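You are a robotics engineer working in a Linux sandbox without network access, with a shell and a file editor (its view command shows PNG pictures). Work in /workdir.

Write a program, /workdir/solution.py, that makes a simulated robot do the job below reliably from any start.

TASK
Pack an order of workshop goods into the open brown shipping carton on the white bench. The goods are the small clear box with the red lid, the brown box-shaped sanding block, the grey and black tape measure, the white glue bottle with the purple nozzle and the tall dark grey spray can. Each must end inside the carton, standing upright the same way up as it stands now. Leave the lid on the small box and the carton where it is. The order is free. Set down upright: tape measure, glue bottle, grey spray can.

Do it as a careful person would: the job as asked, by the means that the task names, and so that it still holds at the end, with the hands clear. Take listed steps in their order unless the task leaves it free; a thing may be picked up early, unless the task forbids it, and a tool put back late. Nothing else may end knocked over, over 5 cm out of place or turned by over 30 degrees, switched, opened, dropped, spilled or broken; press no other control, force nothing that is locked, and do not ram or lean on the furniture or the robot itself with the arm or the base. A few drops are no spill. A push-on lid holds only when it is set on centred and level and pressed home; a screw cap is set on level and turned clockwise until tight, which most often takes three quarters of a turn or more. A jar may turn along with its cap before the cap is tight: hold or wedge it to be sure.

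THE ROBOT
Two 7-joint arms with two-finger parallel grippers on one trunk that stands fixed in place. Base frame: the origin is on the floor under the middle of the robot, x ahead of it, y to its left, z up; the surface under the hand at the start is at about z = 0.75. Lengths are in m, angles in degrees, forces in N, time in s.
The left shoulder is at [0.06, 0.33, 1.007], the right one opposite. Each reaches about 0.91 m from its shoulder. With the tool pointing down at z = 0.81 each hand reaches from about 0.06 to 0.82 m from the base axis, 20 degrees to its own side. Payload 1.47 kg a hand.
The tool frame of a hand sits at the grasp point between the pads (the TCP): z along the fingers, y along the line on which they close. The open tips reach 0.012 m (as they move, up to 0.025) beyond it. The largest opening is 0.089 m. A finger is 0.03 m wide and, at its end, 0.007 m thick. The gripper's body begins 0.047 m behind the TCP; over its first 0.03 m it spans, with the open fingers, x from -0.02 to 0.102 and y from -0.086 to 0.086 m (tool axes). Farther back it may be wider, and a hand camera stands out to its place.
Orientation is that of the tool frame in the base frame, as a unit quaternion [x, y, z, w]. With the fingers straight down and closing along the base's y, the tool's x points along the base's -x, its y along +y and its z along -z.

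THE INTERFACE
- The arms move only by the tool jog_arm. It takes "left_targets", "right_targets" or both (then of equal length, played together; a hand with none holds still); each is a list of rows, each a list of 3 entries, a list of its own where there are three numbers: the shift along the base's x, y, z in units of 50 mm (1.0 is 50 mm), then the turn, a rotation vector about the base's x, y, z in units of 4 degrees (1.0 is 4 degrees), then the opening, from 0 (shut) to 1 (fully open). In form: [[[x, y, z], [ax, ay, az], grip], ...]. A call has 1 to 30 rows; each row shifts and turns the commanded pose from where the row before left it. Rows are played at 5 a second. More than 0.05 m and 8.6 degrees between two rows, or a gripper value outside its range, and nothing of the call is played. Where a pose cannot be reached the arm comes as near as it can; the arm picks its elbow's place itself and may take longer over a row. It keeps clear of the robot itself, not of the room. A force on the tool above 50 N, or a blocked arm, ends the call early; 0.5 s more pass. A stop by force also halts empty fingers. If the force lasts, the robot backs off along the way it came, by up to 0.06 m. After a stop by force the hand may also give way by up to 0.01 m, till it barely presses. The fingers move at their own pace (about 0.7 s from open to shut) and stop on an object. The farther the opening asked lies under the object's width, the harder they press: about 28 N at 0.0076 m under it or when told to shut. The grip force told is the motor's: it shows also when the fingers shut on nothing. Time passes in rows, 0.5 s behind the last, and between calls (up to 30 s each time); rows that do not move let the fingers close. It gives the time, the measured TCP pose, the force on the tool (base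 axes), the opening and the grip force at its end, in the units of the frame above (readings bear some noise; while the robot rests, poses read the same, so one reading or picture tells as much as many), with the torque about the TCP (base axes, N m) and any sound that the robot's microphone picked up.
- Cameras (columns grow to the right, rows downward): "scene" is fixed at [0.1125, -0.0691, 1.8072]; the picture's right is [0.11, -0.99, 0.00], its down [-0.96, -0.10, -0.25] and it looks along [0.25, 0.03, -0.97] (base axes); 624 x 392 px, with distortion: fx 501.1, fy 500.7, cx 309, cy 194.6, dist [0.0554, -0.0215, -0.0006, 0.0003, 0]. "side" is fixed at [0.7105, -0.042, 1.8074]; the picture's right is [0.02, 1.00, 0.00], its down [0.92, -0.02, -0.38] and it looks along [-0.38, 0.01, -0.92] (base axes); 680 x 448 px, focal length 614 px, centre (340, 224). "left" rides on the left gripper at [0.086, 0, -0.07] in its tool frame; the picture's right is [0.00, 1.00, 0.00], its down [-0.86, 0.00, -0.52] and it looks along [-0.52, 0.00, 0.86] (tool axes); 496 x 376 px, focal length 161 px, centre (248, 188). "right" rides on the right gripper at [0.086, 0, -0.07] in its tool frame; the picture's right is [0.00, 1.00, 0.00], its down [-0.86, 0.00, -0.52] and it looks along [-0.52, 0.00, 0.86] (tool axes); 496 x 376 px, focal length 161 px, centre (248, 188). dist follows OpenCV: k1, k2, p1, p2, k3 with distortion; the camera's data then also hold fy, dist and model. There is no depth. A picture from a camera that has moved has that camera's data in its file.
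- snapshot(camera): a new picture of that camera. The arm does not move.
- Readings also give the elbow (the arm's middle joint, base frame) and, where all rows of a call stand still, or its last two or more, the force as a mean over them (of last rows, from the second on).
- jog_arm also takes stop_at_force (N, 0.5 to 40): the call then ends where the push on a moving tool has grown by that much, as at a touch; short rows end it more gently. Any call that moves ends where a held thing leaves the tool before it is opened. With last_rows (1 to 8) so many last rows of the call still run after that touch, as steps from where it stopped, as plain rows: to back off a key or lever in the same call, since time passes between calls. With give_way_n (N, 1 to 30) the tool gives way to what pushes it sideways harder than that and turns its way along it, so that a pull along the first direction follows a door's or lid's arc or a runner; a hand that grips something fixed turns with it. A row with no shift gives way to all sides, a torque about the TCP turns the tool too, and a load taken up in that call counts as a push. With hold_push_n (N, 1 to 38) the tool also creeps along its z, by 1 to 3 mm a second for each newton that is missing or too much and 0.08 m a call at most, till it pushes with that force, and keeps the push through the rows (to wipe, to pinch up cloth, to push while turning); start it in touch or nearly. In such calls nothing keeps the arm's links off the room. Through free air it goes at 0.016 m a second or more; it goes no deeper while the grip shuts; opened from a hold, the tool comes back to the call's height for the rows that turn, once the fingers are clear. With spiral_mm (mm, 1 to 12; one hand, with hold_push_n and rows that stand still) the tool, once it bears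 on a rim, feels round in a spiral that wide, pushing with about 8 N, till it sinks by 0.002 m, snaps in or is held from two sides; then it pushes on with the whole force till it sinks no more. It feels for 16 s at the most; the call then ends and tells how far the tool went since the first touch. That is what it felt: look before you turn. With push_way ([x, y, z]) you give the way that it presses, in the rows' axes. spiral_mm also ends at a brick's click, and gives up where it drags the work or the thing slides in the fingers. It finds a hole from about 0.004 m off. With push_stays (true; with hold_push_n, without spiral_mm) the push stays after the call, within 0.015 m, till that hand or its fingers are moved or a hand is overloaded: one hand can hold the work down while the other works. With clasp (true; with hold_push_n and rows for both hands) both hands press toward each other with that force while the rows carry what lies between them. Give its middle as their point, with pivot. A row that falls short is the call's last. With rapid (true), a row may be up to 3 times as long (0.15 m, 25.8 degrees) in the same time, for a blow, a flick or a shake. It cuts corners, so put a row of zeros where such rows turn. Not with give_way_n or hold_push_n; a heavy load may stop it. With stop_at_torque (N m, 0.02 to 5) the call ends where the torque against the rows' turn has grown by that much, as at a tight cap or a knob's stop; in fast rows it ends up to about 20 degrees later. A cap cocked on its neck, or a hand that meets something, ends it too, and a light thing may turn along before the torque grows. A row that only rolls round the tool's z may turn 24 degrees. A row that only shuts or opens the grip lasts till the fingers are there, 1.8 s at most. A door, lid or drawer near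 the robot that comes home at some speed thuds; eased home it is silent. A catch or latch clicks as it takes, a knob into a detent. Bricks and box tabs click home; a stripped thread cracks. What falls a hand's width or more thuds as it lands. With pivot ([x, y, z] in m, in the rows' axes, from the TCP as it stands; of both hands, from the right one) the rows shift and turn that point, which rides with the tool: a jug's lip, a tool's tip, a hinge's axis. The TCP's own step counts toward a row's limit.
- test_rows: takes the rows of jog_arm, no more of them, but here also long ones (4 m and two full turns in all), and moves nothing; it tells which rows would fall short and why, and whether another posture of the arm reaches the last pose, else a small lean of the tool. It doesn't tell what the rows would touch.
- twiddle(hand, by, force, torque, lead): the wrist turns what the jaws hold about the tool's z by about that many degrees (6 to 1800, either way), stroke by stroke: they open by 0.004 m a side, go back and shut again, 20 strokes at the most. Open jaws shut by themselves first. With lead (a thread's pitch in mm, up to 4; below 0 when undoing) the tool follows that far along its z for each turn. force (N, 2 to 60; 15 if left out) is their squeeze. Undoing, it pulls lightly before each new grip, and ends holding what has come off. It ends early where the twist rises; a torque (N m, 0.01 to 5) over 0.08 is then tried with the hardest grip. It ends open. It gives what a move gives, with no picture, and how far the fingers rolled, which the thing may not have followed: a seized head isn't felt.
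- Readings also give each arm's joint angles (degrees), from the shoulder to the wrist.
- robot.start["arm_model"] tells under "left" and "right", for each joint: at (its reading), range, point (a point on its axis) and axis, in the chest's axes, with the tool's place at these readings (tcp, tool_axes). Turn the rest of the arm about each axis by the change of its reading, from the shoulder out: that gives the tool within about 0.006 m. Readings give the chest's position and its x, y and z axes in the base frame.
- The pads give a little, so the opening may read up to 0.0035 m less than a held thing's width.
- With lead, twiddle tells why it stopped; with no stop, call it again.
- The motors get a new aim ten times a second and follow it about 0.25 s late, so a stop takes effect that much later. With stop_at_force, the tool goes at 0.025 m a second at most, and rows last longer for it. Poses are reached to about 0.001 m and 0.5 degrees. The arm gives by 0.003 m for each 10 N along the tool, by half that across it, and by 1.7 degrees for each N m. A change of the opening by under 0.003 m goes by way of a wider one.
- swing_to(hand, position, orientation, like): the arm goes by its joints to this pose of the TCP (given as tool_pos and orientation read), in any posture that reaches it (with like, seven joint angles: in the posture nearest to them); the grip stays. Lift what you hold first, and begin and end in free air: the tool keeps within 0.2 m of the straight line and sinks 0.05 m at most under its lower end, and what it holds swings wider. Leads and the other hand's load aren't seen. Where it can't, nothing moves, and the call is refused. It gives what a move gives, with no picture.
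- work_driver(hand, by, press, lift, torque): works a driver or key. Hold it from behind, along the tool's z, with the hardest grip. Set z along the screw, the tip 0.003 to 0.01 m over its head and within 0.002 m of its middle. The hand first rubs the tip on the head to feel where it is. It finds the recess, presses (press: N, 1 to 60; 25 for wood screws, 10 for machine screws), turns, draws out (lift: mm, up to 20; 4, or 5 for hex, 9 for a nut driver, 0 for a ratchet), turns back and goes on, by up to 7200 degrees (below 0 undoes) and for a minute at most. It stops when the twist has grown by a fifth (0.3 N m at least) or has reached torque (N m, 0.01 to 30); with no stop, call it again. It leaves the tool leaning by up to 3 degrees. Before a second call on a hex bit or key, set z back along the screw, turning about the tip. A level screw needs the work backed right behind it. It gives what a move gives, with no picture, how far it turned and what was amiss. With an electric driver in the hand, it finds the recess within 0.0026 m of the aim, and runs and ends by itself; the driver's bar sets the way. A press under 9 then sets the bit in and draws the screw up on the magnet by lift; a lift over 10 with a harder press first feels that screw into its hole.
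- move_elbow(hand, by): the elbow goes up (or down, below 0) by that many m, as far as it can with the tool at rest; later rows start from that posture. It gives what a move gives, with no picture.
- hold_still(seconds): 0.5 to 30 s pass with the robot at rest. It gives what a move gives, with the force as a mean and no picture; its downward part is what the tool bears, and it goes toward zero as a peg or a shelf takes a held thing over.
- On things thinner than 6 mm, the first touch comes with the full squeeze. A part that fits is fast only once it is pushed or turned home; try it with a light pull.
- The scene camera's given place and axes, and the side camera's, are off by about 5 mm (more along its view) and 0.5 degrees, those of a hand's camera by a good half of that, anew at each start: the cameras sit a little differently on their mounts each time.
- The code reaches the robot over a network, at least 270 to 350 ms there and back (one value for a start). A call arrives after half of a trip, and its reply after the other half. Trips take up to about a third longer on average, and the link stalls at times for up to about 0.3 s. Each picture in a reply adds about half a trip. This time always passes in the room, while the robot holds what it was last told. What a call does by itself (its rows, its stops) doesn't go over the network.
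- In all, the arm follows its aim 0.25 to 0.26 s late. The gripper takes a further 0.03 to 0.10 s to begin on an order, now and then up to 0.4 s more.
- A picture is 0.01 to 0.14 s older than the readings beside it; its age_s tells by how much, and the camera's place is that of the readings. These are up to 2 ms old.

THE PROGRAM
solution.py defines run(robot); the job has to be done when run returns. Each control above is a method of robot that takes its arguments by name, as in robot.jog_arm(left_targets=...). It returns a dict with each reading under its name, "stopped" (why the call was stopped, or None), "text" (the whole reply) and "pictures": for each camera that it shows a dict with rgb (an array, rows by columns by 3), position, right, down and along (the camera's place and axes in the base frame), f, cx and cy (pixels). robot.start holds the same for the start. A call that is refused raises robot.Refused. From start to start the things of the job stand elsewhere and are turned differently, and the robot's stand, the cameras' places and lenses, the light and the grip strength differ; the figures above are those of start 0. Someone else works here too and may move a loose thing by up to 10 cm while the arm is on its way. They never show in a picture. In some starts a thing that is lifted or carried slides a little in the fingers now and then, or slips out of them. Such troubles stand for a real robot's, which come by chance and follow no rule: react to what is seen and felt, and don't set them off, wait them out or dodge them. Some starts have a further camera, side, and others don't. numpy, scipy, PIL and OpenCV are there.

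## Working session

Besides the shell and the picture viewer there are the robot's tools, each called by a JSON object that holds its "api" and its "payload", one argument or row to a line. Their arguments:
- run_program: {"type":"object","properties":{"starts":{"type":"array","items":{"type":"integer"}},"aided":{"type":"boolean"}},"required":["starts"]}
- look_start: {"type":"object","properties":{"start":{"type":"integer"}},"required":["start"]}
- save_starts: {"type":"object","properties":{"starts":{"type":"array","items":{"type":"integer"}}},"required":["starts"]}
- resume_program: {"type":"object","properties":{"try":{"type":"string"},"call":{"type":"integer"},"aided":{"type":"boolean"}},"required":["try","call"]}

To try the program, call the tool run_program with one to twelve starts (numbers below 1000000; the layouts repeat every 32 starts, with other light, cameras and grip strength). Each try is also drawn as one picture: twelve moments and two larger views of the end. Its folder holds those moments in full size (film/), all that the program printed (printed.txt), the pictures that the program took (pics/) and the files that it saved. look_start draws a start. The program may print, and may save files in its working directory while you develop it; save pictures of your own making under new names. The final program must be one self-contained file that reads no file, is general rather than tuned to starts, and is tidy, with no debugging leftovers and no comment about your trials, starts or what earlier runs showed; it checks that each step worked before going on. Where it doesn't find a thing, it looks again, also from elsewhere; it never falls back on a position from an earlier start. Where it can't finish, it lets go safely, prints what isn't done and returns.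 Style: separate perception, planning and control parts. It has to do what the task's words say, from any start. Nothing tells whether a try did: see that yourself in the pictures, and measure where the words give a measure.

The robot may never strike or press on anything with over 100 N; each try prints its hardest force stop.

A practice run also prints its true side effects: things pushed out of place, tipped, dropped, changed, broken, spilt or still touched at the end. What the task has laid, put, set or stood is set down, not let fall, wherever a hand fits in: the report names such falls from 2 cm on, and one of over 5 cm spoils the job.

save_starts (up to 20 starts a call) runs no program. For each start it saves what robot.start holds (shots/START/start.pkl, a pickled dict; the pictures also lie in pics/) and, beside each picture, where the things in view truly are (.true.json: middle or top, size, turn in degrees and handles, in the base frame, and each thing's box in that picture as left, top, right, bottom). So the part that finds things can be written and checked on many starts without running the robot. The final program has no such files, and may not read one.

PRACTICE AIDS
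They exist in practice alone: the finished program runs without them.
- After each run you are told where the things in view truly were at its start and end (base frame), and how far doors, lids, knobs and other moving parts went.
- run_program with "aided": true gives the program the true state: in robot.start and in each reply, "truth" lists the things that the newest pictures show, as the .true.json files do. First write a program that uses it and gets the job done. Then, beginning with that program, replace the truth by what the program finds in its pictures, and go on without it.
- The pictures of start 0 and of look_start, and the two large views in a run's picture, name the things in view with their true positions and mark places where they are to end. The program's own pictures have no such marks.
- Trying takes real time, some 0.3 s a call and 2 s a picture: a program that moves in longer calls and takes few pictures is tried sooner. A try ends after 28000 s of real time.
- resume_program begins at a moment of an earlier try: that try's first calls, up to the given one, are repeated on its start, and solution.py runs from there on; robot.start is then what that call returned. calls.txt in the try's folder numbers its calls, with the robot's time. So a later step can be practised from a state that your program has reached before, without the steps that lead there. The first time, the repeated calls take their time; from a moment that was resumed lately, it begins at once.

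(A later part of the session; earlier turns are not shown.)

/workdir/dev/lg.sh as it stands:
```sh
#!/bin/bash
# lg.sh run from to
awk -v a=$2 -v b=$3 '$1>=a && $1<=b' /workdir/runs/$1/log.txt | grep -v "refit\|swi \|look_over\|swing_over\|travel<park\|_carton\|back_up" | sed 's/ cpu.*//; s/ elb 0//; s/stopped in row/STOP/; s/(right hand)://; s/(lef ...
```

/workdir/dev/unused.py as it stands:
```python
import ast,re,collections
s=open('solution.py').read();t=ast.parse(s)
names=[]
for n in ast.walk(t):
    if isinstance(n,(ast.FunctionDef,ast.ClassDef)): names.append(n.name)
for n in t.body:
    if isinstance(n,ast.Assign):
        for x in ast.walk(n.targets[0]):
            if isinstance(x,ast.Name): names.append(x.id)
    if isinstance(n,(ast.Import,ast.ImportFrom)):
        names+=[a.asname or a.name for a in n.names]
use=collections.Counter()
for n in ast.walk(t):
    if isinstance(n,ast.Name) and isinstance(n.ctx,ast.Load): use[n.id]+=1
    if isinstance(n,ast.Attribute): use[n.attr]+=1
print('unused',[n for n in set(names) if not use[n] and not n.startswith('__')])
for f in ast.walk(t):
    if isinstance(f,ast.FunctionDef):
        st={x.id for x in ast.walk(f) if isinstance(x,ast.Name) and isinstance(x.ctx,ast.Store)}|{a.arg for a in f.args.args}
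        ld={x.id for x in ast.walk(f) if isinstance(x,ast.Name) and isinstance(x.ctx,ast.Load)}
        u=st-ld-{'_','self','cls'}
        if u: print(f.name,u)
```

{"api": "resume_program", "payload": {
  "try": "030_start65",
  "call": 105,
  "aided": true
}}

```text
start 65: the program ran to its end; ended at 767 s after 175 calls; force stops 0; side effects: none; picture: runs/031_start65/film.png
truly, at the start (base frame, m): peg box middle [0.35, -0.29, 0.78], turned -90.0 degrees; carton top [0.62, -0.101, 0.756], turned -90.0 degrees; sanding block middle [0.379, -0.134, 0.765], turned -29.0 degrees; tape measure middle [0.405, 0.143, 0.783], turned -102.0 degrees; glue bottle middle [0.433, 0.255, 0.837], turned -175.0 degrees; grey primer can middle [0.35, 0.356, 0.857], turned -16.0 degrees; open cardboard box middle [0.617, -0.104, 0.86], turned -90.0 degrees; lid middle [0.35, -0.29, 0.809], turned -90.0 degrees; measuring jug middle [0.685, 0.29, 0.822], turned -30.0 degrees; latex dish middle [0.7, 0.116, 0.775], turned -90.0 degrees; tiny coir wisp middle [0.266, -0.398, 0.754]
truly, at the end (base frame, m): peg box middle [0.664, -0.04, 0.786], turned -105.0 degrees; carton top [0.62, -0.103, 0.756], turned -90.0 degrees; sanding block middle [0.631, -0.192, 0.771], turned -105.0 degrees; tape measure middle [0.563, -0.02, 0.789], turned -30.0 degrees; glue bottle middle [0.704, -0.2, 0.843], turned 161.0 degrees; grey primer can middle [0.567, -0.134, 0.863], turned -81.0 degrees; narrow coir offcut middle [0.305, -0.632, 0.753], its own corners [[0.263, -0.627, 0.753], [0.275, -0.659, 0.753], [0.343, -0.635, 0.753], [0.339, -0.608, 0.753]], 100% lying open; pointed coir offcut middle [0.267, -0.632, 0.751], its own corners [[0.189, -0.634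, 0.751], [0.189, -0.64, 0.751], [0.347, -0.633, 0.751], [0.342, -0.604, 0.751]], 100% lying open; coir fluff middle [0.237, -0.733, 0.758]; shaggy coir mat middle [0.367, -0.718, 0.751], its own corners [[0.171, -0.682, 0.748], [0.178, -0.755, 0.749], [0.558, -0.761, 0.752], [0.563, -0.676, 0.752]], 100% lying open; pale coir ply middle [0.415, -0.479, 0.752], its own corners [[0.246, -0.415, 0.752], [0.249, -0.514, 0.752], [0.582, -0.576, 0.752], [0.587, -0.393, 0.752]], 100% lying open; long coir sheet middle [0.425, -0.479, 0.751], its own corners [[0.226, -0.414, 0.751], [0.228, -0.514, 0.751], [0.622, -0.576, 0.751], [0.629, -0.396, 0.751]], 100% lying open; tiny coir wisp middle [0.266, -0.398, 0.754]
572 Looking again: the glue bottle is at another place now.
587 Looking again: the glue bottle is not where it was seen.
767 All goods stand in the carton.
```

```bash
cd /workdir; grep " find \|next_step\|PRINT" runs/031_start65/log.txt | cut -c1-230; dev/lg.sh 031_start65 600 700 170
```

```text
352   find box(0.662,-0.040,78)[e -2,-1,3] q0.57 c5.3 cpu 1.3
352   find block(0.628,-0.186,74)[e -3,6,-1] q0.56 c5.5 cpu 1.2
352   find tape(0.565,-0.018,152)[e 2,2,2] q0.61 c4.6 cpu 2.7
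352   find glue not found cpu 6.4
352   find can(0.349,0.360,0)[e -1,4,0] q0.70 c3.3 cpu 4.1
418   find glue not found cpu 10.2
478   find glue not found cpu 10.0
478   next_step right can(0.349,0.360,0)[e -1,4,0] room 25 lean 15 pose [0.346 0.355 0.925 1.047 0.262] -> right can(0.569,-0.133,-90)[e 219,-489,0] room 15 lean 15 pose [ 0.563 -0.133  0.931  6.285  0.262] cpu 0.6
547   next_step none cpu 0.0
556   find glue(0.500,0.113,64,lying)[e 32,-4,49 tilt41] q0.24 c0.1 cpu 1.7
556   next_step SLIDE left glue(0.500,0.113,64,lying)[e 32,-4,49 tilt41] [ 0.473  0.128  0.82   1.963 -0.6  ] [ 0.463  0.176  0.82   1.963 -0.6  ] cpu 0.5
572 PRINT Looking again: the glue bottle is at another place now.
572   next_step right glue(0.472,0.096,84)[e 4,-21,69 tilt41] room 20 lean 30 pose [ 0.472  0.096  0.904 -0.895  0.524] -> right glue(0.699,-0.199,105)[e 231,-316,-90 tilt41] room 9 lean 30 pose [ 0.699 -0.199  0.91   5.764  0.524
587 PRINT Looking again: the glue bottle is not where it was seen.
605   find glue(0.468,0.120,14,lying)[e -0,3,-1 tilt41] q0.46 c1.5 cpu 22.8
605   next_step left glue(0.468,0.120,14,lying)[e -0,3,-1 tilt41] room 25 lean -60 pose [ 0.465  0.131  0.83   1.816 -0.349] -> left glue(0.350,-0.020,-20)[e -118,-137,-35 tilt41] room 24 lean -60 pose [ 0.353 -0.012  0.83   7.505
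684   next_step right glue(0.350,-0.021,-20)[e -1,0,-1] room 25 lean 30 pose [ 0.35  -0.021  0.904 -0.611  0.524] -> right glue(0.699,-0.199,135)[e 348,-178,-26] room 8 lean 30 pose [ 0.699 -0.199  0.91   5.761  0.524] cpu 1.2
748   next_step none cpu 0.0
756   next_step none cpu 0.0
767 PRINT All goods stand in the carton.
605 nearby box(0.664,-0.040,73)[e 0,0,-2] q0.62 c3.6
605 nearby block(0.635,-0.189,76)[e 4,3,1] q0.50 c3.9
605 nearby tape(0.565,-0.018,151)[e 2,2,1] q0.62 c3.2
605 find glue(0.468,0.120,14,lying)[e -0,3,-1 tilt41] q0.46 c1.5
605 nearby can(0.566,-0.134,-90)[e -1,-0,0] q0.48 c2.6
605 next_step left glue(0.468,0.120,14,lying)[e -0,3,-1 tilt41] room 25 lean -60 pose [ 0.465 0.131 0.83 1.816 -0.349] -> left glue(0.350,-0.020,-20)[e -118,-137,-35 tilt
643 jog l travel<hover [0.464 0.13 1.09 ] [104. -20.] w 0.0887 F [-0.2, 0.6, -1.0] 
644 pic 35 left hover<close_on<transfer
644 nearby glue(0.468,0.118,15,lying)[e -0,1,0 tilt41] q0.39 c0.8
644 jog l reach_down<home_in [0.465 0.13 0.91 ] [105. -20.] w 0.0887 F [0.3, -0.3, 0.0] 
654 pic 36 left home_in<close_on<transfer
654 nearby glue(0.468,0.118,15,lying)[e -0,1,-0 tilt41] q0.48 c0.8
654 jog l reach_down<close_on [0.466 0.129 0.831] [105. -20.] w 0.0887 F [-0.1, 0.2, -0.3] 
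660 pic 37 left close_on<transfer<take
660 has_moved False glue(0.468,0.118,15,lying)[e -0,1,-0 tilt41] q0.27 c0.7
660 jog l set_opening<close_on [0.466 0.129 0.831] [105. -20.] w 0.0652 F [-0.4, -0.4, 0.0] 
662 dip 0.15
662 jog l rise<lift [0.446 0.176 0.941] [105. -20.] w 0.0652 F [-0.3, 0.2, -2.5] 
665 jog l travel<set_down [0.358 0.003 0.947] [ 70. -60.] w 0.0652 F [0.0, 0.5, -2.9] 
669 pic 38 left place_is_free<set_down<transfer
669 jog l touch_down<lower [ 0.356 -0.003 0.851] [ 70. -60.] w 0.0652 F [0.1, 0.0, -2.2] elb 1 
675 jog l touch_down<lower [ 0.353 -0.013 0.834] [ 70. -60.] w 0.0652 F [-0.4, 0.0, -2.7] elb 1 STOP 17 force
679 jog l set_opening<transfer [ 0.353 -0.013 0.833] [ 70. -60.] w 0.0794 F [0.2, 0.2, 0.4] elb 1 
681 jog l rise<transfer [0.358 0.004 1.095] [ 70. -60.] w 0.0794 F [0.4, 0.6, -0.4] elb 1 
684 pic 39 left transfer<take<pack
684 next_step right glue(0.350,-0.021,-20)[e -1,0,-1] room 25 lean 30 pose [ 0.35 -0.021 0.904 -0.611 0.524] -> right glue(0.699,-0.199,135)[e 348,-178,-26] room 8 lean 3
696 jog r travel<hover [ 0.351 -0.02 1.169] [-35. 30.] w 0.064 F [-0.2, -0.2, -0.4] 
698 pic 40 right hover<close_on<transfer
698 nearby block(0.608,-0.257,67)[e -23,-65,-8] q0.49 c0.5
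698 nearby glue(0.350,-0.020,-16)[e -1,1,3] q0.50 c0.8
698 jog r reach_down<home_in [ 0.351 -0.019 0.982] [-30. 30.] w 0.064 F [0.5, 0.5, 0.3] 
```

{"api": "run_program", "payload": {
  "starts": [68,70,73,75,77,86,88,89,90,93],
  "aided": true
}}

```text
start 68: the program ran to its end; ended at 620 s after 201 calls; force stops 0; side effects: none; picture: runs/032_start68/film.png
truly, at the start (base frame, m): peg box middle [0.35, -0.29, 0.78], turned -90.0 degrees; carton top [0.62, -0.101, 0.756], turned -90.0 degrees; sanding block middle [0.357, -0.081, 0.765], turned 35.0 degrees; tape measure middle [0.542, 0.134, 0.783], turned 39.0 degrees; glue bottle middle [0.434, 0.436, 0.837], turned 135.0 degrees; grey primer can middle [0.382, 0.025, 0.857], turned -133.0 degrees; open cardboard box middle [0.617, -0.104, 0.86], turned -90.0 degrees; lid middle [0.35, -0.29, 0.809], turned -90.0 degrees; measuring jug middle [0.685, 0.29, 0.822], turned -30.0 degrees; tiny coir wisp middle [0.266, -0.398, 0.754]; latex dish middle [0.7, 0.116, 0.775], turned -90.0 degrees; pale coir ply middle [0.415, -0.479, 0.752], its own corners [[0.246, -0.415, 0.752], [0.249, -0.514, 0.752], [0.582, -0.576, 0.752], [0.587, -0.393, 0.752]], 100% lying open; long coir sheet middle [0.425, -0.479, 0.751], its own corners [[0.226, -0.414, 0.751], [0.228, -0.514, 0.751], [0.622, -0.576, 0.751], [0.629, -0.396, 0.751]], 100% lying open
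truly, at the end (base frame, m): carton top [0.62, -0.101, 0.756], turned -90.0 degrees; sanding block middle [0.594, -0.192, 0.771], turned -60.0 degrees; tape measure middle [0.563, -0.019, 0.789], turned 150.0 degrees; glue bottle middle [0.694, -0.203, 0.843], turned -33.0 degrees; grey primer can middle [0.546, -0.088, 0.863], turned -133.0 degrees; narrow coir offcut middle [0.305, -0.632, 0.753], its own corners [[0.263, -0.627, 0.753], [0.275, -0.659, 0.753], [0.343, -0.635, 0.753], [0.339, -0.608, 0.753]], 100% lying open; pointed coir offcut middle [0.267, -0.632, 0.751], its own corners [[0.189, -0.634, 0.751], [0.189, -0.64, 0.751], [0.347, -0.633, 0.751], [0.342, -0.604, 0.751]], 100% lying open; coir fluff middle [0.237, -0.733, 0.758]; shaggy coir mat middle [0.367, -0.718, 0.751], its own corners [[0.171, -0.682, 0.748], [0.178, -0.755, 0.749], [0.558, -0.761, 0.752], [0.563, -0.676, 0.752]], 100% lying open; pale coir ply middle [0.415, -0.479, 0.752], its own corners [[0.246, -0.415, 0.752], [0.249, -0.514, 0.752], [0.582, -0.576, 0.752], [0.587, -0.393, 0.752]], 100% lying open; long coir sheet middle [0.425, -0.479, 0.751], its own corners [[0.226, -0.414, 0.751], [0.228, -0.514, 0.751], [0.622, -0.576, 0.751], [0.629, -0.396, 0.751]], 100% lying open; tiny coir wisp middle [0.266, -0.398, 0.754]
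159 Looking again: the hand was stopped on its way to the sanding block.
168 Looking again: the sanding block is at another place now.
619 All goods stand in the carton.

start 70: the program ran to its end; ended at 453 s after 147 calls; force stops 0; side effects: none; picture: runs/032_start70/film.png
truly, at the start (base frame, m): peg box middle [0.35, -0.34, 0.78], turned -90.0 degrees; carton top [0.671, -0.213, 0.756], turned 174.0 degrees; sanding block middle [0.355, -0.2, 0.765], turned 11.0 degrees; tape measure middle [0.395, 0.007, 0.783], turned 67.0 degrees; glue bottle middle [0.477, 0.378, 0.837], turned -17.0 degrees; grey primer can middle [0.373, 0.257, 0.857], turned 167.0 degrees; lid middle [0.35, -0.34, 0.809], turned -90.0 degrees; open cardboard box middle [0.669, -0.21, 0.86], turned 174.0 degrees; measuring jug middle [0.685, 0.24, 0.822], turned -30.0 degrees; tiny coir wisp middle [0.266, -0.448, 0.754]
truly, at the end (base frame, m): carton top [0.671, -0.213, 0.756], turned 174.0 degrees; sanding block middle [0.604, -0.156, 0.771], turned 129.0 degrees; tape measure middle [0.567, -0.251, 0.789], turned 24.0 degrees; glue bottle middle [0.777, -0.168, 0.843], turned 53.0 degrees; grey primer can middle [0.696, -0.145, 0.863], turned 161.0 degrees; narrow coir offcut middle [0.305, -0.682, 0.753], its own corners [[0.263, -0.677, 0.753], [0.275, -0.709, 0.753], [0.343, -0.685, 0.753], [0.339, -0.658, 0.753]], 100% lying open; pointed coir offcut middle [0.267, -0.682, 0.751], its own corners [[0.189, -0.684, 0.751], [0.189, -0.69, 0.751], [0.347, -0.683, 0.751], [0.342, -0.654, 0.751]], 100% lying open; pale coir ply middle [0.415, -0.529, 0.752], its own corners [[0.246, -0.465, 0.752], [0.249, -0.564, 0.752], [0.582, -0.626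, 0.752], [0.587, -0.443, 0.752]], 100% lying open; tiny coir wisp middle [0.266, -0.448, 0.754]; long coir sheet middle [0.425, -0.529, 0.751], its own corners [[0.226, -0.464, 0.751], [0.228, -0.564, 0.751], [0.622, -0.626, 0.751], [0.629, -0.446, 0.751]], 100% lying open; coir fluff middle [0.237, -0.783, 0.758]; shaggy coir mat middle [0.367, -0.768, 0.751], its own corners [[0.171, -0.732, 0.748], [0.178, -0.805, 0.749], [0.558, -0.811, 0.752], [0.563, -0.726, 0.752]], 100% lying open
453 All goods stand in the carton.

start 73: the program ran to its end; ended at 636 s after 209 calls; force stops 0; side effects: none; picture: runs/032_start73/film.png
truly, at the start (base frame, m): peg box middle [0.35, -0.29, 0.78], turned -90.0 degrees; carton top [0.645, -0.142, 0.756], turned -180.0 degrees; sanding block middle [0.343, -0.121, 0.765], turned -140.0 degrees; tape measure middle [0.322, 0.046, 0.783], turned -166.0 degrees; glue bottle middle [0.433, 0.223, 0.837], turned 97.0 degrees; grey primer can middle [0.422, 0.324, 0.857], turned 147.0 degrees; open cardboard box middle [0.643, -0.139, 0.86], turned -180.0 degrees; lid middle [0.35, -0.29, 0.809], turned -90.0 degrees; long coir sheet middle [0.425, -0.479, 0.751], its own corners [[0.226, -0.414, 0.751], [0.228, -0.514, 0.751], [0.622, -0.576, 0.751], [0.629, -0.396, 0.751]], 100% lying open; measuring jug middle [0.685, 0.29, 0.822], turned -30.0 degrees; pale coir ply middle [0.415, -0.479, 0.752], its own corners [[0.246, -0.415, 0.752], [0.249, -0.514, 0.752], [0.582, -0.576, 0.752], [0.587, -0.393, 0.752]], 100% lying open; latex dish middle [0.7, 0.115, 0.775], turned -90.0 degrees; tiny coir wisp middle [0.266, -0.398, 0.754]; fine coir wisp middle [0.61, -0.64, 0.754]
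truly, at the end (base frame, m): peg box middle [0.705, -0.093, 0.786], turned 15.0 degrees; carton top [0.645, -0.142, 0.756], turned -179.0 degrees; sanding block middle [0.571, -0.183, 0.771], turned -135.0 degrees; tape measure middle [0.71, -0.203, 0.789], turned 105.0 degrees; glue bottle middle [0.647, -0.222, 0.843], turned -60.0 degrees; grey primer can middle [0.567, -0.079, 0.863], turned 154.0 degrees; narrow coir offcut middle [0.305, -0.632, 0.753], its own corners [[0.263, -0.627, 0.753], [0.275, -0.659, 0.753], [0.343, -0.635, 0.753], [0.339, -0.608, 0.753]], 100% lying open; pointed coir offcut middle [0.267, -0.632, 0.751], its own corners [[0.189, -0.634, 0.751], [0.189, -0.64, 0.751], [0.347, -0.633, 0.751], [0.342, -0.604, 0.751]], 100% lying open; coir fluff middle [0.237, -0.733, 0.758]; shaggy coir mat middle [0.367, -0.718, 0.751], its own corners [[0.171, -0.682, 0.748], [0.179, -0.755, 0.749], [0.558, -0.761, 0.752], [0.563, -0.676, 0.752]], 100% lying open; pale coir ply middle [0.415, -0.479, 0.752], its own corners [[0.246, -0.415, 0.752], [0.249, -0.514, 0.752], [0.582, -0.576, 0.752], [0.587, -0.393, 0.752]], 100% lying open; long coir sheet middle [0.425, -0.479, 0.751], its own corners [[0.226, -0.414, 0.751], [0.228, -0.514, 0.751], [0.622, -0.576, 0.751], [0.629, -0.396, 0.751]], 100% lying open; tiny coir wisp middle [0.266, -0.398, 0.754]
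350 Looking again: the spray can slipped out of the fingers.
423 Looking again: the spray can slipped out of the fingers.
519 Looking again: the spray can is not seen standing where it was put.
636 All goods stand in the carton.

start 75: the program ran to its end; ended at 399 s after 125 calls; force stops 0; side effects: none; picture: runs/032_start75/film.png
truly, at the start (base frame, m): peg box middle [0.35, -0.39, 0.78], turned -90.0 degrees; carton top [0.694, -0.227, 0.756], turned -4.0 degrees; sanding block middle [0.33, -0.204, 0.765], turned 179.0 degrees; tape measure middle [0.349, -0.11, 0.783], turned 167.0 degrees; glue bottle middle [0.551, 0.039, 0.837], turned 48.0 degrees; grey primer can middle [0.426, 0.044, 0.857], turned -86.0 degrees; lid middle [0.35, -0.39, 0.809], turned -90.0 degrees; tiny coir wisp middle [0.266, -0.498, 0.754]; pale coir ply middle [0.415, -0.579, 0.752], its own corners [[0.246, -0.515, 0.752], [0.249, -0.614, 0.752], [0.582, -0.676, 0.752], [0.587, -0.493, 0.752]], 100% lying open; long coir sheet middle [0.425, -0.579, 0.751], its own corners [[0.226, -0.514, 0.751], [0.228, -0.614, 0.751], [0.622, -0.676, 0.751], [0.629, -0.496, 0.751]], 100% lying open; open cardboard box middle [0.696, -0.23, 0.86], turned -4.0 degrees; measuring jug middle [0.685, 0.19, 0.822], turned -30.0 degrees; latex dish middle [0.7, 0.015, 0.775], turned -90.0 degrees
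truly, at the end (base frame, m): peg box middle [0.753, -0.283, 0.786], turned -19.0 degrees; carton top [0.694, -0.227, 0.756], turned -4.0 degrees; sanding block middle [0.625, -0.186, 0.771], turned 130.0 degrees; tape measure middle [0.59, -0.28, 0.789], turned -140.0 degrees; glue bottle middle [0.779, -0.183, 0.843], turned -18.0 degrees; grey primer can middle [0.701, -0.157, 0.863], turned -90.0 degrees; tiny coir wisp middle [0.266, -0.498, 0.754]; narrow coir offcut middle [0.305, -0.732, 0.753], its own corners [[0.263, -0.727, 0.753], [0.275, -0.759, 0.753], [0.343, -0.735, 0.753], [0.339, -0.708, 0.753]], 100% lying open; pointed coir offcut middle [0.267, -0.732, 0.751], its own corners [[0.189, -0.734, 0.751], [0.189, -0.74, 0.751], [0.347, -0.733, 0.751], [0.342, -0.704, 0.751]], 100% lying open; pale coir ply middle [0.415, -0.579, 0.752], its own corners [[0.246, -0.515, 0.752], [0.249, -0.614, 0.752], [0.582, -0.676, 0.752], [0.587, -0.493, 0.752]], 100% lying open; long coir sheet middle [0.425, -0.579, 0.751], its own corners [[0.226, -0.514, 0.751], [0.228, -0.614, 0.751], [0.622, -0.676, 0.751], [0.629, -0.496, 0.751]], 100% lying open
399 All goods stand in the carton.

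start 77: the program ran to its end; ended at 426 s after 137 calls; force stops 0; side effects: none; picture: runs/032_start77/film.png
truly, at the start (base frame, m): peg box middle [0.35, -0.34, 0.78], turned -90.0 degrees; carton top [0.664, -0.208, 0.756], turned -19.0 degrees; sanding block middle [0.36, -0.085, 0.765], turned -170.0 degrees; tape measure middle [0.343, 0.048, 0.783], turned -143.0 degrees; glue bottle middle [0.365, 0.32, 0.837], turned 110.0 degrees; grey primer can middle [0.522, 0.081, 0.857], turned 67.0 degrees; lid middle [0.35, -0.34, 0.809], turned -90.0 degrees; open cardboard box middle [0.665, -0.211, 0.86], turned -19.0 degrees; tiny coir wisp middle [0.266, -0.448, 0.754]; measuring jug middle [0.685, 0.24, 0.822], turned -30.0 degrees
truly, at the end (base frame, m): peg box middle [0.736, -0.188, 0.786], turned 177.0 degrees; carton top [0.664, -0.208, 0.756], turned -19.0 degrees; sanding block middle [0.583, -0.172, 0.771], turned -3.0 degrees; tape measure middle [0.577, -0.256, 0.789], turned -108.0 degrees; glue bottle middle [0.738, -0.293, 0.843], turned -50.0 degrees; grey primer can middle [0.643, -0.272, 0.863], turned 78.0 degrees; narrow coir offcut middle [0.305, -0.682, 0.753], its own corners [[0.263, -0.677, 0.753], [0.275, -0.709, 0.753], [0.343, -0.685, 0.753], [0.339, -0.658, 0.753]], 100% lying open; pointed coir offcut middle [0.267, -0.682, 0.751], its own corners [[0.189, -0.684, 0.751], [0.189, -0.69, 0.751], [0.347, -0.683, 0.751], [0.342, -0.654, 0.751]], 100% lying open; pale coir ply middle [0.415, -0.529, 0.752], its own corners [[0.246, -0.465, 0.752], [0.249, -0.564, 0.752], [0.582, -0.626, 0.752], [0.587, -0.443, 0.752]], 100% lying open; tiny coir wisp middle [0.266, -0.448, 0.754]; long coir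 sheet middle [0.425, -0.529, 0.751], its own corners [[0.226, -0.464, 0.751], [0.228, -0.564, 0.751], [0.622, -0.626, 0.751], [0.629, -0.446, 0.751]], 100% lying open; coir fluff middle [0.237, -0.783, 0.758]; shaggy coir mat middle [0.367, -0.768, 0.751], its own corners [[0.171, -0.732, 0.748], [0.178, -0.805, 0.749], [0.558, -0.811, 0.752], [0.563, -0.726, 0.752]], 100% lying open
161 Looking again: the sanding block is no longer between the fingers.
174 Looking again: the sanding block is at another place now.
426 All goods stand in the carton.

start 86: the program ran to its end; ended at 389 s after 123 calls; force stops 0; side effects: none; picture: runs/032_start86/film.png
truly, at the start (base frame, m): peg box middle [0.35, -0.34, 0.78], turned -90.0 degrees; carton top [0.62, -0.151, 0.756], turned -90.0 degrees; sanding block middle [0.39, -0.162, 0.765], turned 45.0 degrees; tape measure middle [0.399, -0.046, 0.783], turned -164.0 degrees; glue bottle middle [0.436, 0.163, 0.837], turned 33.0 degrees; grey primer can middle [0.437, 0.357, 0.857], turned 64.0 degrees; lid middle [0.35, -0.34, 0.809], turned -90.0 degrees; open cardboard box middle [0.617, -0.154, 0.86], turned -90.0 degrees; measuring jug middle [0.685, 0.24, 0.822], turned -30.0 degrees; latex dish middle [0.7, 0.066, 0.775], turned -90.0 degrees; tiny coir wisp middle [0.266, -0.448, 0.754]; pale coir ply middle [0.415, -0.529, 0.752], its own corners [[0.246, -0.465, 0.752], [0.249, -0.564, 0.752], [0.582, -0.626, 0.752], [0.587, -0.443, 0.752]], 100% lying open; long coir sheet middle [0.425, -0.529, 0.751], its own corners [[0.226, -0.464, 0.751], [0.228, -0.564, 0.751], [0.622, -0.626, 0.751], [0.629, -0.446, 0.751]], 100% lying open
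truly, at the end (base frame, m): peg box middle [0.577, -0.217, 0.786], turned -106.0 degrees; carton top [0.62, -0.151, 0.756], turned -90.0 degrees; sanding block middle [0.642, -0.066, 0.771], turned 105.0 degrees; tape measure middle [0.681, -0.238, 0.789], turned 150.0 degrees; glue bottle middle [0.566, -0.073, 0.843], turned 134.0 degrees; grey primer can middle [0.693, -0.168, 0.863], turned 4.0 degrees; narrow coir offcut middle [0.305, -0.682, 0.753], its own corners [[0.263, -0.677, 0.753], [0.275, -0.709, 0.753], [0.343, -0.685, 0.753], [0.339, -0.658, 0.753]], 100% lying open; pointed coir offcut middle [0.267, -0.682, 0.751], its own corners [[0.189, -0.684, 0.751], [0.189, -0.69, 0.751], [0.347, -0.683, 0.751], [0.342, -0.654, 0.751]], 100% lying open; pale coir ply middle [0.415, -0.529, 0.752], its own corners [[0.246, -0.465, 0.752], [0.249, -0.564, 0.752], [0.582, -0.626, 0.752], [0.587, -0.443, 0.752]], 100% lying open; tiny coir wisp middle [0.266, -0.448, 0.754]; long coir sheet middle [0.425, -0.529, 0.751], its own corners [[0.226, -0.464, 0.751], [0.228, -0.564, 0.751], [0.622, -0.626, 0.751], [0.629, -0.446, 0.751]], 100% lying open; coir fluff middle [0.237, -0.783, 0.758]; shaggy coir mat middle [0.367, -0.768, 0.751], its own corners [[0.171, -0.732, 0.748], [0.178, -0.805, 0.749], [0.558, -0.811, 0.752], [0.563, -0.726, 0.752]], 100% lying open
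388 All goods stand in the carton.

start 88: the simulator could not run this start; take another

start 89: the program ran to its end; ended at 496 s after 161 calls; force stops 0; side effects: none; picture: runs/032_start89/film.png
truly, at the start (base frame, m): peg box middle [0.3, -0.29, 0.78], turned -90.0 degrees; carton top [0.57, -0.101, 0.756], turned -90.0 degrees; sanding block middle [0.358, -0.1, 0.765], turned 82.0 degrees; tape measure middle [0.264, -0.126, 0.783], turned 106.0 degrees; glue bottle middle [0.441, 0.334, 0.837], turned -56.0 degrees; grey primer can middle [0.321, 0.339, 0.857], turned 125.0 degrees; open cardboard box middle [0.567, -0.103, 0.86], turned -90.0 degrees; measuring jug middle [0.635, 0.29, 0.822], turned -30.0 degrees; lid middle [0.3, -0.29, 0.809], turned -90.0 degrees; latex dish middle [0.65, 0.116, 0.775], turned -90.0 degrees; long coir sheet middle [0.375, -0.479, 0.751], its own corners [[0.176, -0.414, 0.751], [0.178, -0.514, 0.751], [0.572, -0.576, 0.751], [0.579, -0.396, 0.751]], 100% lying open; pale coir ply middle [0.365, -0.479, 0.752], its own corners [[0.196, -0.415, 0.752], [0.199, -0.514, 0.752], [0.532, -0.576, 0.752], [0.537, -0.393, 0.752]], 100% lying open; fine coir wisp middle [0.56, -0.64, 0.754]; tiny coir wisp middle [0.216, -0.398, 0.754]
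truly, at the end (base frame, m): peg box middle [0.622, -0.041, 0.786], turned 75.0 degrees; carton top [0.57, -0.101, 0.756], turned -90.0 degrees; sanding block middle [0.593, -0.193, 0.771], turned 75.0 degrees; tape measure middle [0.499, -0.17, 0.789], turned 180.0 degrees; glue bottle middle [0.513, -0.021, 0.843], turned -19.0 degrees; grey primer can middle [0.509, -0.103, 0.863], turned 154.0 degrees; narrow coir offcut middle [0.255, -0.632, 0.753], its own corners [[0.213, -0.627, 0.753], [0.225, -0.659, 0.753], [0.293, -0.635, 0.753], [0.289, -0.608, 0.753]], 100% lying open; pointed coir offcut middle [0.217, -0.632, 0.751], its own corners [[0.139, -0.634, 0.751], [0.139, -0.64, 0.751], [0.297, -0.633, 0.751], [0.292, -0.604, 0.751]], 100% lying open; shaggy coir mat middle [0.317, -0.718, 0.751], its own corners [[0.121, -0.682, 0.748], [0.129, -0.755, 0.749], [0.508, -0.761, 0.752], [0.513, -0.676, 0.752]], 100% lying open; pale coir ply middle [0.365, -0.479, 0.752], its own corners [[0.196, -0.415, 0.752], [0.199, -0.514, 0.752], [0.532, -0.576, 0.752], [0.537, -0.393, 0.752]], 100% lying open; long coir sheet middle [0.375, -0.479, 0.751], its own corners [[0.176, -0.414, 0.751], [0.178, -0.514, 0.751], [0.572, -0.576, 0.751], [0.579, -0.396, 0.751]], 100% lying open; coir fluff middle [0.187, -0.733, 0.758]; tiny coir wisp middle [0.216, -0.398, 0.754]
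496 All goods stand in the carton.

start 90: the program ran to its end; ended at 487 s after 147 calls; force stops 0; side effects: none; picture: runs/032_start90/film.png
truly, at the start (base frame, m): peg box middle [0.35, -0.34, 0.78], turned -90.0 degrees; carton top [0.686, -0.279, 0.756], turned -179.0 degrees; sanding block middle [0.434, -0.17, 0.765], turned -70.0 degrees; tape measure middle [0.383, -0.013, 0.783], turned 86.0 degrees; glue bottle middle [0.331, 0.222, 0.837], turned -3.0 degrees; grey primer can middle [0.451, 0.052, 0.857], turned 85.0 degrees; lid middle [0.35, -0.34, 0.809], turned -90.0 degrees; pale coir ply middle [0.415, -0.529, 0.752], its own corners [[0.246, -0.465, 0.752], [0.249, -0.564, 0.752], [0.582, -0.626, 0.752], [0.587, -0.443, 0.752]], 100% lying open; long coir sheet middle [0.425, -0.529, 0.751], its own corners [[0.226, -0.464, 0.751], [0.228, -0.564, 0.751], [0.622, -0.626, 0.751], [0.629, -0.446, 0.751]], 100% lying open; open cardboard box middle [0.684, -0.276, 0.86], turned -179.0 degrees; tiny coir wisp middle [0.266, -0.448, 0.754]; latex dish middle [0.7, 0.065, 0.775], turned -90.0 degrees; measuring jug middle [0.685, 0.24, 0.822], turned -30.0 degrees; narrow coir offcut middle [0.305, -0.682, 0.753], its own corners [[0.263, -0.677, 0.753], [0.275, -0.709, 0.753], [0.343, -0.685, 0.753], [0.339, -0.658, 0.753]], 100% lying open; pointed coir offcut middle [0.267, -0.682, 0.751], its own corners [[0.189, -0.684, 0.751], [0.189, -0.69, 0.751], [0.347, -0.683, 0.751], [0.342, -0.654, 0.751]], 100% lying open; fine coir wisp middle [0.61, -0.69, 0.754]
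truly, at the end (base frame, m): peg box middle [0.75, -0.251, 0.786], turned -133.0 degrees; carton top [0.686, -0.279, 0.756], turned -178.0 degrees; sanding block middle [0.627, -0.24, 0.771], turned -118.0 degrees; tape measure middle [0.592, -0.339, 0.789], turned -133.0 degrees; glue bottle middle [0.804, -0.332, 0.843], turned 147.0 degrees; grey primer can middle [0.659, -0.356, 0.863], turned 86.0 degrees; narrow coir offcut middle [0.305, -0.682, 0.753], its own corners [[0.263, -0.677, 0.753], [0.275, -0.709, 0.753], [0.343, -0.685, 0.753], [0.339, -0.658, 0.753]], 100% lying open; pointed coir offcut middle [0.267, -0.682, 0.751], its own corners [[0.189, -0.684, 0.751], [0.189, -0.69, 0.751], [0.347, -0.683, 0.751], [0.342, -0.654, 0.751]], 100% lying open; pale coir ply middle [0.415, -0.529, 0.752], its own corners [[0.246, -0.465, 0.752], [0.249, -0.564, 0.752], [0.582, -0.626, 0.752], [0.587, -0.443, 0.752]], 100% lying open; tiny coir wisp middle [0.266, -0.448, 0.754]; long coir sheet middle [0.425, -0.529, 0.751], its own corners [[0.226, -0.464, 0.751], [0.228, -0.564, 0.751], [0.622, -0.626, 0.751], [0.629, -0.446, 0.751]], 100% lying open; coir fluff middle [0.237, -0.783, 0.758]; shaggy coir mat middle [0.367, -0.768, 0.751], its own corners [[0.171, -0.732, 0.748], [0.179, -0.805, 0.749], [0.558, -0.811, 0.752], [0.563, -0.726, 0.752]], 100% lying open
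487 All goods stand in the carton.

start 93: the program ran to its end; ended at 415 s after 135 calls; force stops 0; side effects: none; picture: runs/032_start93/film.png
truly, at the start (base frame, m): peg box middle [0.35, -0.34, 0.78], turned -90.0 degrees; carton top [0.654, -0.212, 0.756], turned 96.0 degrees; sanding block middle [0.402, -0.153, 0.765], turned 128.0 degrees; tape measure middle [0.363, 0.005, 0.783], turned 41.0 degrees; glue bottle middle [0.413, 0.391, 0.837], turned -166.0 degrees; grey primer can middle [0.384, 0.245, 0.857], turned 93.0 degrees; open cardboard box middle [0.657, -0.21, 0.86], turned 96.0 degrees; lid middle [0.35, -0.34, 0.809], turned -90.0 degrees; measuring jug middle [0.685, 0.24, 0.822], turned -30.0 degrees; latex dish middle [0.7, 0.065, 0.775], turned -90.0 degrees; long coir sheet middle [0.425, -0.529, 0.751], its own corners [[0.226, -0.464, 0.751], [0.228, -0.564, 0.751], [0.622, -0.626, 0.751], [0.629, -0.446, 0.751]], 100% lying open; pale coir ply middle [0.415, -0.529, 0.752], its own corners [[0.246, -0.465, 0.752], [0.249, -0.564, 0.752], [0.582, -0.626, 0.752], [0.587, -0.443, 0.752]], 100% lying open; tiny coir wisp middle [0.266, -0.448, 0.754]
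truly, at the end (base frame, m): peg box middle [0.694, -0.157, 0.786], turned -99.0 degrees; carton top [0.654, -0.212, 0.756], turned 96.0 degrees; sanding block middle [0.625, -0.291, 0.771], turned 66.0 degrees; tape measure middle [0.59, -0.154, 0.789], turned -9.0 degrees; glue bottle middle [0.71, -0.306, 0.843], turned 83.0 degrees; grey primer can middle [0.581, -0.205, 0.863], turned 104.0 degrees; narrow coir offcut middle [0.305, -0.682, 0.753], its own corners [[0.263, -0.677, 0.753], [0.275, -0.709, 0.753], [0.343, -0.685, 0.753], [0.339, -0.658, 0.753]], 100% lying open; pointed coir offcut middle [0.267, -0.682, 0.751], its own corners [[0.189, -0.684, 0.751], [0.189, -0.69, 0.751], [0.347, -0.683, 0.751], [0.342, -0.654, 0.751]], 100% lying open; pale coir ply middle [0.415, -0.529, 0.752], its own corners [[0.246, -0.465, 0.752], [0.249, -0.564, 0.752], [0.582, -0.626, 0.752], [0.587, -0.443, 0.752]], 100% lying open; tiny coir wisp middle [0.266, -0.448, 0.754]; long coir sheet middle [0.425, -0.529, 0.751], its own corners [[0.226, -0.464, 0.751], [0.228, -0.564, 0.751], [0.622, -0.626, 0.751], [0.629, -0.446, 0.751]], 100% lying open; coir fluff middle [0.237, -0.783, 0.758]; shaggy coir mat middle [0.367, -0.768, 0.751], its own corners [[0.171, -0.732, 0.748], [0.178, -0.805, 0.749], [0.558, -0.811, 0.752], [0.563, -0.726, 0.752]], 100% lying open
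161 Looking again: the hand was stopped on its way to the sanding block.
172 Looking again: the sanding block is at another place now.
415 All goods stand in the carton.
```

```bash
cd /workdir && ls && cp -r src tmp/src_032 && wc -l src/* && python3 dev/unused.py; awk 'length>120{print FILENAME": "FNR}' src/*.py; cat build.sh
```

```text
__pycache__
build.sh
dev
mont.py
pics
runs
shots
solution.py
src
start0
tab.py
tmp
  336 src/10_model.py
  601 src/20_perception.py
  464 src/30_plan.py
   95 src/40_control.py
  435 src/50_job.py
 1931 total
unused []
_inject {'put'}
_held {'s', 'o'}
take {'s'}
#!/bin/bash
cd /workdir; cat src/10_model.py src/20_perception.py src/30_plan.py src/40_control.py src/50_job.py > solution.py
[ "$1" = dev ] && cat dev/wrap.py >> solution.py
[ -n "$2" ] && echo "_PLAN=$2" >> solution.py
python3 -m py_compile solution.py && echo built $1 $2
```

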